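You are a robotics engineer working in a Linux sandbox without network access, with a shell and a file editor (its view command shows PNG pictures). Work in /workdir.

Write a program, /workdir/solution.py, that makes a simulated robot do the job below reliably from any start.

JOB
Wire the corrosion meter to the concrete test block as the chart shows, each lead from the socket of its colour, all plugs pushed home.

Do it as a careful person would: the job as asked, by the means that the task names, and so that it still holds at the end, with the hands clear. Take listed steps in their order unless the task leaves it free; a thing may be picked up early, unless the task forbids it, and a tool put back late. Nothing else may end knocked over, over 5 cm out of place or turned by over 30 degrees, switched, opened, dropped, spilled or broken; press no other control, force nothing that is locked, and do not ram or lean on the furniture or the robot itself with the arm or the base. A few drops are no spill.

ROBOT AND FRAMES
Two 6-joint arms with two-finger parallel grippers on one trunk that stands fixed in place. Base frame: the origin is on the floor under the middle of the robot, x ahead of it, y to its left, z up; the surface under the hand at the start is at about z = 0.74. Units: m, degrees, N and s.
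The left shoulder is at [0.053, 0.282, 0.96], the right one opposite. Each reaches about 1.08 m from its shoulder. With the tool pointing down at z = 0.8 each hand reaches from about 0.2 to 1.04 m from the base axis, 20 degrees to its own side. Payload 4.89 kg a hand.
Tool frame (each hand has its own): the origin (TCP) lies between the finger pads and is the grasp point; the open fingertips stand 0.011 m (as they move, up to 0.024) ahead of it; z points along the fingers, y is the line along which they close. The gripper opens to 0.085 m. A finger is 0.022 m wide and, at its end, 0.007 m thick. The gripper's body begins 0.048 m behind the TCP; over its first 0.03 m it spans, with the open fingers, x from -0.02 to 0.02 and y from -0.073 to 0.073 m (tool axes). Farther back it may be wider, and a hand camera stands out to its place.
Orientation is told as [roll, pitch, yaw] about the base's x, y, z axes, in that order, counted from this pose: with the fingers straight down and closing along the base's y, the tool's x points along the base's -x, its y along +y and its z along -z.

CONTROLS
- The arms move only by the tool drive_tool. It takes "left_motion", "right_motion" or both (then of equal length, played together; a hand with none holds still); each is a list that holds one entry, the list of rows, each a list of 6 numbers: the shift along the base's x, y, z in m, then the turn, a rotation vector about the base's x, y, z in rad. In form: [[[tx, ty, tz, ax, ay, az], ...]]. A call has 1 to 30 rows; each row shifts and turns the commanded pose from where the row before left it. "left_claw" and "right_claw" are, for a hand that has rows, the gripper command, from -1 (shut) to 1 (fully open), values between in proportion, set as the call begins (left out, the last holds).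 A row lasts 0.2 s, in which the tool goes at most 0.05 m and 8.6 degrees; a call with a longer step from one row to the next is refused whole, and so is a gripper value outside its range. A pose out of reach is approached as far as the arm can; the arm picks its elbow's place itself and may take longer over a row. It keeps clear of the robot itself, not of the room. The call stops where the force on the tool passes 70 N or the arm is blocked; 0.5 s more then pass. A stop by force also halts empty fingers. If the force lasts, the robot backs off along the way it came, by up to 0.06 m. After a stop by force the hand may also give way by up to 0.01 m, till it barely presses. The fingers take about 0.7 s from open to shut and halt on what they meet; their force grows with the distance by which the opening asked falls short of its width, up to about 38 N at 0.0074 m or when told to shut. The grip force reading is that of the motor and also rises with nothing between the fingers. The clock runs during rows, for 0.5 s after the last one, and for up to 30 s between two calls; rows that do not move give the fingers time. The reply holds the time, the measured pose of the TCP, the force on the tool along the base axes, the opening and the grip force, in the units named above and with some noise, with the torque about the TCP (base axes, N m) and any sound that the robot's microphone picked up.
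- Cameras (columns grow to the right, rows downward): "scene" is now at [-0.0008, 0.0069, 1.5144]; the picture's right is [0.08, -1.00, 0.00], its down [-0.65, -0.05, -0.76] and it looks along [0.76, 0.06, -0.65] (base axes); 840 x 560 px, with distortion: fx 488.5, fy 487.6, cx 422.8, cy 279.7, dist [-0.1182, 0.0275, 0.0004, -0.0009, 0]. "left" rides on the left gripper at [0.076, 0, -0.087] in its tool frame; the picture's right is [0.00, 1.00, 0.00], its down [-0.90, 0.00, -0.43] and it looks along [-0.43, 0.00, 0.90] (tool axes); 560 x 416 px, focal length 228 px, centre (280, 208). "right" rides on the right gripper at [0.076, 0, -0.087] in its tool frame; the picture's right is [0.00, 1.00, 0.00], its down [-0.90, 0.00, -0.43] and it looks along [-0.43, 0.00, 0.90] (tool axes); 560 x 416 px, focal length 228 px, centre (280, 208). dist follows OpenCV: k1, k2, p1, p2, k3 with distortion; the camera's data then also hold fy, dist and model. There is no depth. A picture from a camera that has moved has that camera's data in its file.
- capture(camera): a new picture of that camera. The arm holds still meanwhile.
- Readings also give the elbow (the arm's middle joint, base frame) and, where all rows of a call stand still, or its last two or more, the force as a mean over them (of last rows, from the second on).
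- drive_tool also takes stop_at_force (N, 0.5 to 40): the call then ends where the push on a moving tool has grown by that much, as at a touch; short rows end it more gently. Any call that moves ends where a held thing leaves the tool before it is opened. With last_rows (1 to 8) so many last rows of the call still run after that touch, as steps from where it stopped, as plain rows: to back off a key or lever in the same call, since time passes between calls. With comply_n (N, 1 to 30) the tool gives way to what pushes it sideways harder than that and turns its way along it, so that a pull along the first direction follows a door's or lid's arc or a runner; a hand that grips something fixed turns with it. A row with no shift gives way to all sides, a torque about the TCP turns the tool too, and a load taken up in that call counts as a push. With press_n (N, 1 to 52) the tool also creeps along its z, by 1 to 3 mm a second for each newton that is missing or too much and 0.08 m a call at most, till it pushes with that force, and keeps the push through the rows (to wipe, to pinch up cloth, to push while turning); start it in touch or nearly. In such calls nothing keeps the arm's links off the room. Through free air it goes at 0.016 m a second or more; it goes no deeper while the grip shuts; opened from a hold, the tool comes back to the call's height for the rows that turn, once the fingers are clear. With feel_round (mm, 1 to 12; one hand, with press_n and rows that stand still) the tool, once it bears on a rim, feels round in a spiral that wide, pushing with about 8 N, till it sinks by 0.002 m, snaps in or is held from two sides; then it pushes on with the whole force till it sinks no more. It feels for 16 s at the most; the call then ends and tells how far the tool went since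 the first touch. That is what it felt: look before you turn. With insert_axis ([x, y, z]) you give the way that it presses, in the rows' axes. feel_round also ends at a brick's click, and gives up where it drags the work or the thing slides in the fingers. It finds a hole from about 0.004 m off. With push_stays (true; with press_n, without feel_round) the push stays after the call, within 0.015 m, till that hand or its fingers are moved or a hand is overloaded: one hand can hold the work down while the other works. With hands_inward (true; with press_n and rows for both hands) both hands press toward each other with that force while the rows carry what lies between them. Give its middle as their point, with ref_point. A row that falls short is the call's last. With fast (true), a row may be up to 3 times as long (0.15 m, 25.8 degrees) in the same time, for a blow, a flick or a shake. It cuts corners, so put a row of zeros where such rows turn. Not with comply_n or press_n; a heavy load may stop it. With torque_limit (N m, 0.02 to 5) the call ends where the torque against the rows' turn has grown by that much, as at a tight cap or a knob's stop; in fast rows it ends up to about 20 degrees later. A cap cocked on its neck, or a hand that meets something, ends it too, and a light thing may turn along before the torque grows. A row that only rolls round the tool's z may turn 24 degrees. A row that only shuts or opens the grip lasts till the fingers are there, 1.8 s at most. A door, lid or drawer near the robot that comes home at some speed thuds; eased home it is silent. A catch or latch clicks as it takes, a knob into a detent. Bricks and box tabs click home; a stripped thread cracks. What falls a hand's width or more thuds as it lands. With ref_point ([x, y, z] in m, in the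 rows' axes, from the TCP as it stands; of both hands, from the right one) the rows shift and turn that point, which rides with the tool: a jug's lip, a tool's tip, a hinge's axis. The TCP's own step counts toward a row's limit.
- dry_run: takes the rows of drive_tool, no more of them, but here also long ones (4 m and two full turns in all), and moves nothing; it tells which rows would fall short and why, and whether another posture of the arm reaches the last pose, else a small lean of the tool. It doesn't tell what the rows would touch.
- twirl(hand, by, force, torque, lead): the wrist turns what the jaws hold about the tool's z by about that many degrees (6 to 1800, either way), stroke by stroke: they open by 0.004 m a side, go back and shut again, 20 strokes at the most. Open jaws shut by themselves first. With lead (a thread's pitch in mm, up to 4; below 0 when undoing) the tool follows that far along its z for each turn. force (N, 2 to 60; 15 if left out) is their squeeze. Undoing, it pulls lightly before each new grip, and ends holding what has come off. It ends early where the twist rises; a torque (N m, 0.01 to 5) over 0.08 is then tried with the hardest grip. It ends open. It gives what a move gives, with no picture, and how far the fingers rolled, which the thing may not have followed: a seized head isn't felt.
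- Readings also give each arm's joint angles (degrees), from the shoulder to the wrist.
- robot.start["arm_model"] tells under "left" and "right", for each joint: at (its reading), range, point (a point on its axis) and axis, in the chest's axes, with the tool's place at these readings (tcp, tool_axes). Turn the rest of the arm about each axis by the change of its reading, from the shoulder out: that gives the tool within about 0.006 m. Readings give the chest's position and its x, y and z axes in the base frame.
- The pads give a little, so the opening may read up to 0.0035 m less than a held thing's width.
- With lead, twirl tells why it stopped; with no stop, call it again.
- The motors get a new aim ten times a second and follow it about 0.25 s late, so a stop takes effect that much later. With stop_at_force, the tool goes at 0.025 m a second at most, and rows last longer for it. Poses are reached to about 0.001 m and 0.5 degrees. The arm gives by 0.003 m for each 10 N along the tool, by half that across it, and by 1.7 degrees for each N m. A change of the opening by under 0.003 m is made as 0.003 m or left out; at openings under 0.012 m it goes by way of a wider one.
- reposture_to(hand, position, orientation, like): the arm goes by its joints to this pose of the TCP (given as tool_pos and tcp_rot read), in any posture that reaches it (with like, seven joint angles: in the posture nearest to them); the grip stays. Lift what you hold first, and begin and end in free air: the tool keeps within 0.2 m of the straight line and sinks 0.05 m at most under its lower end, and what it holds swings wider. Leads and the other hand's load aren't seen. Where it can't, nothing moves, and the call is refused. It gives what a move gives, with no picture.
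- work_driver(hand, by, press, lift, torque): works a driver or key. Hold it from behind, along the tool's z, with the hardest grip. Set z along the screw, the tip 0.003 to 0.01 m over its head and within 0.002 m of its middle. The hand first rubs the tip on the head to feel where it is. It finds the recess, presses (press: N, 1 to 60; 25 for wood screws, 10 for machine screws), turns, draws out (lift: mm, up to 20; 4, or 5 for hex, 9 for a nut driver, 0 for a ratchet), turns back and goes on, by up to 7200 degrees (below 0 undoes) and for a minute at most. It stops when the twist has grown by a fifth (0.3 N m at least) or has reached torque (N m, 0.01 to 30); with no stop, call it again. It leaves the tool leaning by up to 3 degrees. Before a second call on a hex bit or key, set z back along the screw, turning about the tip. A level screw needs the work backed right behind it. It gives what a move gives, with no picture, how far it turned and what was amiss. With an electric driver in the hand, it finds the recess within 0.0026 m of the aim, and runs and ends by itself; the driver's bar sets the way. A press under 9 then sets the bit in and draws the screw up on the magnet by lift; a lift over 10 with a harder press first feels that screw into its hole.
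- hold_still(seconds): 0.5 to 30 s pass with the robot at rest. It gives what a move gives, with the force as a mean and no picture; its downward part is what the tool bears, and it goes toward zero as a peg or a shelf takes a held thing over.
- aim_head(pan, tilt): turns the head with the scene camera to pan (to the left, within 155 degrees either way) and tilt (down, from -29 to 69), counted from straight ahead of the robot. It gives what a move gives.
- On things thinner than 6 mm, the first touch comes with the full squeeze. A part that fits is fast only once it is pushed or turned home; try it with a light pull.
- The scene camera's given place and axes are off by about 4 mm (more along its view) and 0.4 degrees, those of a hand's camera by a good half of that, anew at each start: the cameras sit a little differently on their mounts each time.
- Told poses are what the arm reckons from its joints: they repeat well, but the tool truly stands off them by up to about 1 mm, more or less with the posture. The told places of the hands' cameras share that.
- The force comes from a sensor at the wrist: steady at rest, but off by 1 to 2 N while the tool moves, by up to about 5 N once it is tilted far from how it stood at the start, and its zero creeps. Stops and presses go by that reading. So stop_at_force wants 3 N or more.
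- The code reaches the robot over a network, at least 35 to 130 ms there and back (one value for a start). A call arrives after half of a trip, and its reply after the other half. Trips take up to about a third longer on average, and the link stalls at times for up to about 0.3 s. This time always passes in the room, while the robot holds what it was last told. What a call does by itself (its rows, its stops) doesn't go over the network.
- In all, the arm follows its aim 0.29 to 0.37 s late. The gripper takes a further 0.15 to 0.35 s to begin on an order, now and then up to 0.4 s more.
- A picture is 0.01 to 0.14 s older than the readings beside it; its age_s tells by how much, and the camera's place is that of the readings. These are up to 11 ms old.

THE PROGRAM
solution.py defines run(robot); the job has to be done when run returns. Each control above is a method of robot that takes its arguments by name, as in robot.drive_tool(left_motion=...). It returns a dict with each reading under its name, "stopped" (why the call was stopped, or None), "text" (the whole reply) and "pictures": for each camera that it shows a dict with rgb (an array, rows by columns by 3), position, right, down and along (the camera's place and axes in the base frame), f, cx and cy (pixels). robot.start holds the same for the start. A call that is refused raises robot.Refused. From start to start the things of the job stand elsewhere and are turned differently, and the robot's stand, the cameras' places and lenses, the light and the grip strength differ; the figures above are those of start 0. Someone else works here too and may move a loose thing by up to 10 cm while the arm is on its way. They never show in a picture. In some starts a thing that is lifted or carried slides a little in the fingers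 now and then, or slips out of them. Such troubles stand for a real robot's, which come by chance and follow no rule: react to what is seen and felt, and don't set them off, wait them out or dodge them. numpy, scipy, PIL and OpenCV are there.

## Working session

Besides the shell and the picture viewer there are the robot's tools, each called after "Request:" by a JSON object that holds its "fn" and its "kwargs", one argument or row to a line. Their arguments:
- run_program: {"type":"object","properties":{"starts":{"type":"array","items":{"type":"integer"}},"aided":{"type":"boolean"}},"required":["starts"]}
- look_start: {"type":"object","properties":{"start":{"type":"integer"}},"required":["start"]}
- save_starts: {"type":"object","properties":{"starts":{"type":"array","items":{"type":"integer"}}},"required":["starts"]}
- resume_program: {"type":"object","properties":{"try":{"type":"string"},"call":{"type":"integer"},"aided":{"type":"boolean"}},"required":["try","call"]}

Start 0 reads:
t: 0.0
left_tool_pos: [0.5634, 0.2619, 1.1351]
left_tcp_rot: [0.0, 0.0, -0.1]
left_wrist_force: [0.0, 0.0, 0.0]
left_torque: [0.0, 0.0, 0.0]
left_width: 0.085
left_gripper_force: 0.0
left_joint angles: [2.7, 2.5, 0.0, 88.6, 91.1, 90.0, 2.7]
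left_elbow: [0.078, 0.412, 1.3849]
right_tool_pos: [0.558, -0.2586, 1.0816]
right_tcp_rot: [0.0, 0.1, 0.1]
right_wrist_force: [0.0, 0.0, 0.0]
right_torque: [0.0, 0.0, 0.0]
right_width: 0.085
right_gripper_force: 0.0
right_joint angles: [3.1, 2.6, 0.0, 96.3, 98.8, 90.0, 3.0]
right_elbow: [0.0789, -0.412, 1.3851]
chest position: [0.0001, 0.0001, 0.96]
chest axes: [[1.0, 0.0, 0.0], [0.0, 1.0, 0.0], [0.0, 0.0, 1.0]]
head pan, tilt: [4.6, 40.7]
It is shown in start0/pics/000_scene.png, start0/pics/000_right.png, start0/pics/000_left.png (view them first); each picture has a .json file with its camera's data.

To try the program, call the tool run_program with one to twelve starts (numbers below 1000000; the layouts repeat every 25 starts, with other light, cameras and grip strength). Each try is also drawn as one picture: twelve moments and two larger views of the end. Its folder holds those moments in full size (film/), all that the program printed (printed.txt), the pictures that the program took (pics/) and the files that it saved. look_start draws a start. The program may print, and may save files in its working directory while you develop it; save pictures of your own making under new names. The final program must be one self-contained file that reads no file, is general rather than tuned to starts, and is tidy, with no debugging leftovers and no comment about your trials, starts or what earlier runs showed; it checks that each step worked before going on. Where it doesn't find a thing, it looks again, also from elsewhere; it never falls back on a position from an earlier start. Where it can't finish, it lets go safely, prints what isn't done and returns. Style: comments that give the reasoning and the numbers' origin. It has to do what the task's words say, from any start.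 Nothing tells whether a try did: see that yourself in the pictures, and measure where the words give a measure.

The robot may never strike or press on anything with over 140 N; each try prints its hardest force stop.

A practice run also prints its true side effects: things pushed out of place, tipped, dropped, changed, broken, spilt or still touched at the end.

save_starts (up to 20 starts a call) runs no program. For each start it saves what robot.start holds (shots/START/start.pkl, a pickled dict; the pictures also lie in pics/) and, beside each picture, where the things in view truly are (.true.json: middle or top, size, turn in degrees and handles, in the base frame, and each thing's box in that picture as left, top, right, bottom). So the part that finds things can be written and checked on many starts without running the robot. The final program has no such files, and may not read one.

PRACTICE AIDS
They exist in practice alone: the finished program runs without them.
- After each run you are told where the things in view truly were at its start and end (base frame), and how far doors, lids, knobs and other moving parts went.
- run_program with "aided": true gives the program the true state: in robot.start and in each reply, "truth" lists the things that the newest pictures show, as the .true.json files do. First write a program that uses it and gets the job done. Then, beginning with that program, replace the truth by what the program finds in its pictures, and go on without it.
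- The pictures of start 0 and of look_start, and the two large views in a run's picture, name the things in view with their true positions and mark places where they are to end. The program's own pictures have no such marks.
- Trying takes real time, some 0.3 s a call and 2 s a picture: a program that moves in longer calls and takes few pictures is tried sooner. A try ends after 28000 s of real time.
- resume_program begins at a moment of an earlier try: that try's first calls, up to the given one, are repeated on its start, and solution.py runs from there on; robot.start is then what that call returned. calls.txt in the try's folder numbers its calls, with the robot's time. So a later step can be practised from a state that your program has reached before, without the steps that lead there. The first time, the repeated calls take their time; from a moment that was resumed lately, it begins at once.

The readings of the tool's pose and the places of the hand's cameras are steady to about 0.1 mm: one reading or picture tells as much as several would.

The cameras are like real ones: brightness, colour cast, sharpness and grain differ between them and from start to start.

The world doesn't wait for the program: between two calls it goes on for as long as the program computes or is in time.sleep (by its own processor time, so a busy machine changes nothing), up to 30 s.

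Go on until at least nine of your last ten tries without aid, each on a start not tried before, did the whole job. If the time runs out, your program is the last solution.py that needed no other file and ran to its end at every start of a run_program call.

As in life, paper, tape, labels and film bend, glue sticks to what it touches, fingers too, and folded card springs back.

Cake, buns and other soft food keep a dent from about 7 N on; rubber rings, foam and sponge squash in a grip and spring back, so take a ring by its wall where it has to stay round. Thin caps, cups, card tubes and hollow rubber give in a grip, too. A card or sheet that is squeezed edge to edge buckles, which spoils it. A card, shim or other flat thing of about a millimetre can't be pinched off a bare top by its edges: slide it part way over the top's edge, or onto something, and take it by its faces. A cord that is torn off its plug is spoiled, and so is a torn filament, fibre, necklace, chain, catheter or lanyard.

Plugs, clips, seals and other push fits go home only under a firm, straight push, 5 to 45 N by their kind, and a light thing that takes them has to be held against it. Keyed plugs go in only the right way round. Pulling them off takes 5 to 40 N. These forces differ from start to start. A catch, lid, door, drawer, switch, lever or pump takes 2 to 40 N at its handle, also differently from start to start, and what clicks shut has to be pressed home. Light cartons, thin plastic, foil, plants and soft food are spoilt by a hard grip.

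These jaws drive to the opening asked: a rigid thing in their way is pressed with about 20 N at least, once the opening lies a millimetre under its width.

```bash
cd /workdir; ls -laR . | head -50; cat start0/pics/*.json; nproc; free -g; python3 -V; pip list 2>/dev/null
```

```text
.:
total 16
drwxr-xr-x  4 agent agent 4096 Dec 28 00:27 .
drwxr-xr-x 22 root  root  4096 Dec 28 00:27 ..
drwxr-xr-x  2 agent agent 4096 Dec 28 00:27 pics
drwxr-xr-x  3 agent agent 4096 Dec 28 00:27 start0

./pics:
total 8
drwxr-xr-x 2 agent agent 4096 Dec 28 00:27 .
drwxr-xr-x 4 agent agent 4096 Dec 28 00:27 ..

./start0:
total 12
drwxr-xr-x 3 agent agent 4096 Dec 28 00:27 .
drwxr-xr-x 4 agent agent 4096 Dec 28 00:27 ..
drwxr-xr-x 2 agent agent 4096 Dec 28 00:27 pics

./start0/pics:
total 1424
drwxr-xr-x 2 agent agent   4096 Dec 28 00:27 .
drwxr-xr-x 3 agent agent   4096 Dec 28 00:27 ..
-rw-r--r-- 1 agent agent    194 Jan  1  1970 000_left.json
-rw-r--r-- 1 agent agent 324337 Jan  1  1970 000_left.png
-rw-r--r-- 1 agent agent    197 Jan  1  1970 000_right.json
-rw-r--r-- 1 agent agent 367879 Jan  1  1970 000_right.png
-rw-r--r-- 1 agent agent    278 Jan  1  1970 000_scene.json
-rw-r--r-- 1 agent agent 739607 Jan  1  1970 000_scene.png
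{"position": [0.4868, 0.2618, 1.2221], "right": [-0.0002, 1.0, -0.001], "down": [0.903, 0.0006, 0.4296], "along": [0.4296, -0.0009, -0.903], "f": 228.3, "cx": 280.0, "cy": 208.0, "age_s": 0.097}{"position": [0.4831, -0.2589, 1.1685], "right": [-0.0025, 1.0, -0.0003], "down": [0.9031, 0.0023, 0.4295], "along": [0.4295, 0.0008, -0.9031], "f": 228.3, "cx": 280.0, "cy": 208.0, "age_s": 0.081}{"position": [-0.0008, 0.0069, 1.5144], "right": [0.0806, -0.9967, 0.0], "down": [-0.6504, -0.0526, -0.7578], "along": [0.7553, 0.0611, -0.6525], "f": 488.5, "cx": 422.8, "cy": 279.7, "fy": 487.6, "dist": [-0.1182, 0.0275, 0.0004, -0.0009, 0], "model": "radial", "age_s": 0.084}2
               total        used        free      shared  buff/cache   available
Mem:               3           0           3           0           0           3
Swap:              0           0           0
Python 3.13.15
```

View /workdir/start0/pics/000_scene.png

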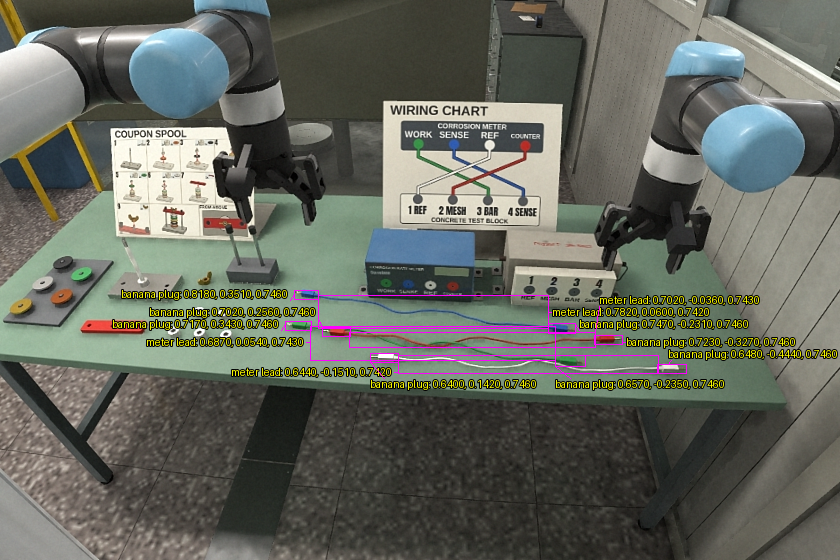

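View /workdir/start0/pics/000_right.png

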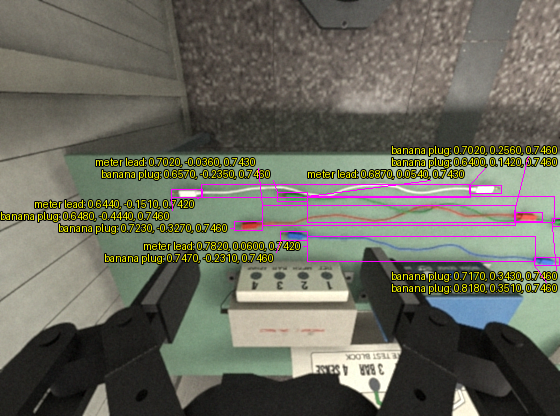

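View /workdir/start0/pics/000_left.png

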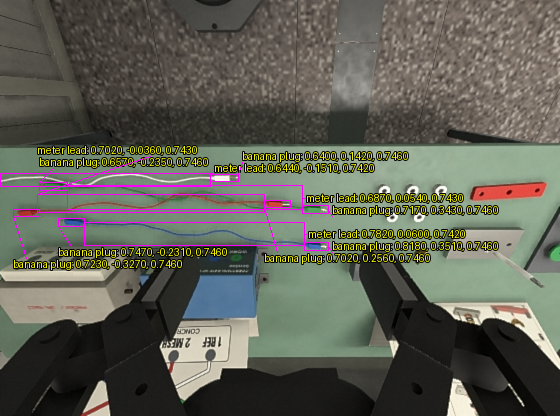

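Request:
{"fn": "save_starts", "kwargs": {
  "starts": [0,1,2,3,4,5,6,7,8,9,10,11,12,13,14,15,16,17,18,19]
}}

```text
shots/0: start.pkl, pics/000_scene.true.json, pics/000_right.true.json, pics/000_left.true.json
shots/1: start.pkl, pics/000_scene.true.json, pics/000_right.true.json, pics/000_left.true.json
shots/2: start.pkl, pics/000_scene.true.json, pics/000_right.true.json, pics/000_left.true.json
shots/3: start.pkl, pics/000_scene.true.json, pics/000_right.true.json, pics/000_left.true.json
shots/4: start.pkl, pics/000_scene.true.json, pics/000_right.true.json, pics/000_left.true.json
shots/5: start.pkl, pics/000_scene.true.json, pics/000_right.true.json, pics/000_left.true.json
shots/6: start.pkl, pics/000_scene.true.json, pics/000_right.true.json, pics/000_left.true.json
shots/7: start.pkl, pics/000_scene.true.json, pics/000_right.true.json, pics/000_left.true.json
shots/8: start.pkl, pics/000_scene.true.json, pics/000_right.true.json, pics/000_left.true.json
shots/9: start.pkl, pics/000_scene.true.json, pics/000_right.true.json, pics/000_left.true.json
shots/10: start.pkl, pics/000_scene.true.json, pics/000_right.true.json, pics/000_left.true.json
shots/11: start.pkl, pics/000_scene.true.json, pics/000_right.true.json, pics/000_left.true.json
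shots/12: start.pkl, pics/000_scene.true.json, pics/000_right.true.json, pics/000_left.true.json
shots/13: start.pkl, pics/000_scene.true.json, pics/000_right.true.json, pics/000_left.true.json
shots/14: start.pkl, pics/000_scene.true.json, pics/000_right.true.json, pics/000_left.true.json
shots/15: start.pkl, pics/000_scene.true.json, pics/000_right.true.json, pics/000_left.true.json
shots/16: start.pkl, pics/000_scene.true.json, pics/000_right.true.json, pics/000_left.true.json
shots/17: start.pkl, pics/000_scene.true.json, pics/000_right.true.json, pics/000_left.true.json
shots/18: start.pkl, pics/000_scene.true.json, pics/000_right.true.json, pics/000_left.true.json
shots/19: start.pkl, pics/000_scene.true.json, pics/000_right.true.json, pics/000_left.true.json
```

```bash
cd /workdir; ls shots/0 shots/0/pics; cat shots/0/pics/000_scene.true.json; echo; python3 -c "
import pickle
d=pickle.load(open('shots/0/start.pkl','rb'))
for k,v in d.items():
    if k=='pictures':
        for c,p in v.items(): print(c,{a:(b if a!='rgb' else b.shape) for a,b in p.items()})
    else: print(k,':',v)
"; python3 -c "import cv2,scipy,numpy,PIL;print(cv2.__version__,scipy.__version__,numpy.__version__,PIL.__version__)"; python3 -c "import matplotlib"
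```

```text
shots/0:
pics
start.pkl

shots/0/pics:
000_left.json
000_left.png
000_left.true.json
000_right.json
000_right.png
000_right.true.json
000_scene.json
000_scene.png
000_scene.true.json
{"time_s": 0.0, "things": [{"name": "meter lead", "centre": [0.687, 0.054, 0.743], "corners": [[0.659, -0.208, 0.747], [0.659, -0.208, 0.747], [0.715, 0.316, 0.746], [0.715, 0.316, 0.746]], "top_z": 0.747, "box": [310, 326, 555, 360]}, {"name": "banana plug", "centre": [0.717, 0.343, 0.746], "size": [0.013, 0.013, 0.06], "yaw": 36.0, "tilt": 90, "foot_top_z": [0.74, 0.753], "box": [285, 321, 311, 330]}, {"name": "banana plug", "centre": [0.657, -0.235, 0.746], "size": [0.013, 0.013, 0.06], "yaw": -177.0, "tilt": 90, "foot_top_z": [0.74, 0.753], "box": [555, 355, 585, 366]}, {"name": "meter lead", "centre": [0.782, 0.06, 0.742], "corners": [[0.75, -0.203, 0.746], [0.75, -0.203, 0.746], [0.814, 0.323, 0.746], [0.814, 0.323, 0.746]], "top_z": 0.746, "box": [318, 295, 548, 328]}, {"name": "banana plug", "centre": [0.818, 0.351, 0.746], "size": [0.013, 0.013, 0.06], "yaw": 54.0, "tilt": 90, "foot_top_z": [0.74, 0.753], "box": [294, 290, 318, 299]}, {"name": "banana plug", "centre": [0.747, -0.231, 0.746], "size": [0.013, 0.013, 0.06], "yaw": 78.0, "tilt": 90, "foot_top_z": [0.74, 0.753], "box": [548, 323, 575, 333]}, {"name": "meter lead", "centre": [0.644, -0.151, 0.742], "corners": [[0.64, 0.114, 0.746], [0.648, -0.416, 0.746], [0.648, -0.416, 0.746], [0.64, 0.114, 0.746]], "top_z": 0.746, "box": [398, 355, 658, 373]}, {"name": "banana plug", "centre": [0.64, 0.142, 0.746], "size": [0.013, 0.013, 0.06], "yaw": 65.0, "tilt": 90, "foot_top_z": [0.74, 0.753], "box": [370, 353, 398, 362]}, {"name": "banana plug", "centre": [0.648, -0.444, 0.746], "size": [0.013, 0.013, 0.06], "yaw": 94.0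, "tilt": 90, "foot_top_z": [0.74, 0.753], "box": [657, 364, 686, 373]}, {"name": "meter lead", "centre": [0.702, -0.036, 0.743], "corners": [[0.701, 0.228, 0.746], [0.72, -0.3, 0.746], [0.72, -0.3, 0.746], [0.701, 0.228, 0.746]], "top_z": 0.747, "box": [349, 332, 595, 347]}, {"name": "banana plug", "centre": [0.702, 0.256, 0.746], "size": [0.013, 0.013, 0.06], "yaw": -66.0, "tilt": 90, "foot_top_z": [0.74, 0.753], "box": [322, 327, 350, 336]}, {"name": "banana plug", "centre": [0.723, -0.327, 0.746], "size": [0.013, 0.013, 0.06], "yaw": 146.0, "tilt": 90, "foot_top_z": [0.74, 0.753], "box": [594, 335, 622, 344]}]}
stopped : None
text : t: 0.0
left_tool_pos: [0.5634, 0.2619, 1.1351]
left_tcp_rot: [0.0, 0.0, -0.1]
left_wrist_force: [0.0, 0.0, 0.0]
left_torque: [0.0, 0.0, 0.0]
left_width: 0.085
left_gripper_force: 0.0
left_joint angles: [2.7, 2.5, 0.0, 88.6, 91.1, 90.0, 2.7]
left_elbow: [0.078, 0.412, 1.3849]
right_tool_pos: [0.558, -0.2586, 1.0816]
right_tcp_rot: [0.0, 0.1, 0.1]
right_wrist_force: [0.0, 0.0, 0.0]
right_torque: [0.0, 0.0, 0.0]
right_width: 0.085
right_gripper_force: 0.0
right_joint angles: [3.1, 2.6, 0.0, 96.3, 98.8, 90.0, 3.0]
right_elbow: [0.0789, -0.412, 1.3851]
chest position: [0.0001, 0.0001, 0.96]
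chest axes: [[1.0, 0.0, 0.0], [0.0, 1.0, 0.0], [0.0, 0.0, 1.0]]
head pan, tilt: [4.6, 40.7]
t : 0.0
left_tool_pos : [0.5634, 0.2619, 1.1351]
left_tcp_rot : [0.0, 0.0, -0.1]
left_wrist_force : [0.0, 0.0, 0.0]
left_torque : [0.0, 0.0, 0.0]
left_width : 0.085
left_gripper_force : 0.0
left_joint angles : [2.7, 2.5, 0.0, 88.6, 91.1, 90.0, 2.7]
left_elbow : [0.078, 0.412, 1.3849]
right_tool_pos : [0.558, -0.2586, 1.0816]
right_tcp_rot : [0.0, 0.1, 0.1]
right_wrist_force : [0.0, 0.0, 0.0]
right_torque : [0.0, 0.0, 0.0]
right_width : 0.085
right_gripper_force : 0.0
right_joint angles : [3.1, 2.6, 0.0, 96.3, 98.8, 90.0, 3.0]
right_elbow : [0.0789, -0.412, 1.3851]
chest position : [0.0001, 0.0001, 0.96]
chest axes : [[1.0, 0.0, 0.0], [0.0, 1.0, 0.0], [0.0, 0.0, 1.0]]
head pan, tilt : [4.6, 40.7]
scene {'position': array([-8.0000e-04,  6.9000e-03,  1.5144e+00]), 'right': array([ 0.0806, -0.9967,  0.    ]), 'down': array([-0.6504, -0.0526, -0.7578]), 'along': array([ 0.7553,  0.0611, -0.6525]), 'f': 488.5, 'cx': 422.8, 'cy': 279.7, 'fy': 487.6, 'dist': array([-0.1182,  0.0275,  0.0004, -0.0009,  0.    ]), 'model': 'radial', 'age_s': 0.084, 'rgb': (560, 840, 3)}
right {'position': array([ 0.4831, -0.2589,  1.1685]), 'right': array([-2.5e-03,  1.0e+00, -3.0e-04]), 'down': array([0.9031, 0.0023, 0.4295]), 'along': array([ 4.295e-01,  8.000e-04, -9.031e-01]), 'f': 228.3, 'cx': 280.0, 'cy': 208.0, 'age_s': 0.081, 'rgb': (416, 560, 3)}
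left {'position': array([0.4868, 0.2618, 1.2221]), 'right': array([-2.e-04,  1.e+00, -1.e-03]), 'down': array([9.030e-01, 6.000e-04, 4.296e-01]), 'along': array([ 4.296e-01, -9.000e-04, -9.030e-01]), 'f': 228.3, 'cx': 280.0, 'cy': 208.0, 'age_s': 0.097, 'rgb': (416, 560, 3)}
arm_model : {'left': {'at': [2.75, 2.52, 0.0, 88.58, 91.07, 89.99, 2.68], 'range': [[-170.0, 170.0], [-95.0, 112.0], [0.0, 0.0], [2.0, 164.0], [-66.0, 273.0], [-170.0, 170.0], [-175.0, 175.0]], 'point': [[0.06, 0.42, 0.0], [0.0534, 0.2822, 0.0], [0.0534, 0.2822, 0.0], [0.0783, 0.4121, 0.4246], [0.4698, 0.3933, 0.4171], [0.4637, 0.2665, 0.4171], [0.5636, 0.2617, 0.317]], 'axis': [[0.0, 0.0, -1.0], [0.0479, 0.9989, 0.0], [0.0, 0.0, 0.0], [0.0479, 0.9989, 0.0], [-0.0479, -0.9989, 0.0], [0.9989, -0.0479, -0.0006], [0.0006, 0.0001, 1.0]], 'slides': [False, False, False, False, False, False, False], 'tcp': [0.5635, 0.2617, 0.1749], 'tool_axes': [[-1.0, 0.0011, 0.0006], [0.0011, 1.0, -0.0001], [-0.0006, -0.0001, -1.0]]}, 'right': {'at': [3.08, 2.56, 0.0, 96.35, 98.85, 89.96, 3.01], 'range': [[-170.0, 170.0], [-95.0, 112.0], [0.0, 0.0], [2.0, 164.0], [-66.0, 273.0], [-170.0, 170.0], [-175.0, 175.0]], 'point': [[0.06, -0.42, 0.0], [0.0526, -0.2822, 0.0], [0.0526, -0.2822, 0.0], [0.0786, -0.412, 0.4246], [0.4653, -0.3911, 0.3639], [0.4584, -0.2643, 0.3639], [0.5582, -0.2589, 0.2638]], 'axis': [[0.0, 0.0, 1.0], [-0.0538, 0.9986, 0.0], [0.0, 0.0, 0.0], [-0.0538, 0.9986, 0.0], [0.0538, -0.9986, 0.0], [-0.9986, -0.0538, 0.001], [-0.001, 0.0006, -1.0]], 'slides': [False, False, False, False, False, False, False], 'tcp': [0.5581, -0.2588, 0.1217], 'tool_axes': [[-1.0, -0.0013, 0.001], [-0.0013, 1.0, 0.0006], [-0.001, 0.0006, -1.0]]}}
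4.12.0 1.16.1 2.3.5 12.3.0Traceback (most recent call last):
  File "<string>", line 1, in <module>
    import matplotlib
ModuleNotFoundError: No module named 'matplotlib'
```

Request:
{"fn": "save_starts", "kwargs": {
  "starts": [20,21,22,23,24]
}}

```text
shots/20: start.pkl, pics/000_scene.true.json, pics/000_right.true.json, pics/000_left.true.json
shots/21: start.pkl, pics/000_scene.true.json, pics/000_right.true.json, pics/000_left.true.json
shots/22: start.pkl, pics/000_scene.true.json, pics/000_right.true.json, pics/000_left.true.json
shots/23: start.pkl, pics/000_scene.true.json, pics/000_right.true.json, pics/000_left.true.json
shots/24: start.pkl, pics/000_scene.true.json, pics/000_right.true.json, pics/000_left.true.json
```

```bash
cd /workdir; mkdir -p v; cat > montage.py <<'E'
import cv2, numpy as np, sys, pickle
def load(s): return pickle.load(open(f'shots/{s}/start.pkl','rb'))
if __name__=='__main__':
    for k in range(0,25,4):
        ims=[]
        for s in range(k,min(k+4,25)):
            im=load(s)['pictures']['scene']['rgb'][:,:,::-1].copy()
            cv2.putText(im,str(s),(10,550),0,1,(0,255,255),2); ims.append(im)
        while len(ims)<4: ims.append(ims[0]*0)
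        cv2.imwrite(f'v/m{k}.png',np.vstack([np.hstack(ims[:2]),np.hstack(ims[2:])]))
E
python3 montage.py
```

```text
(no output)
```

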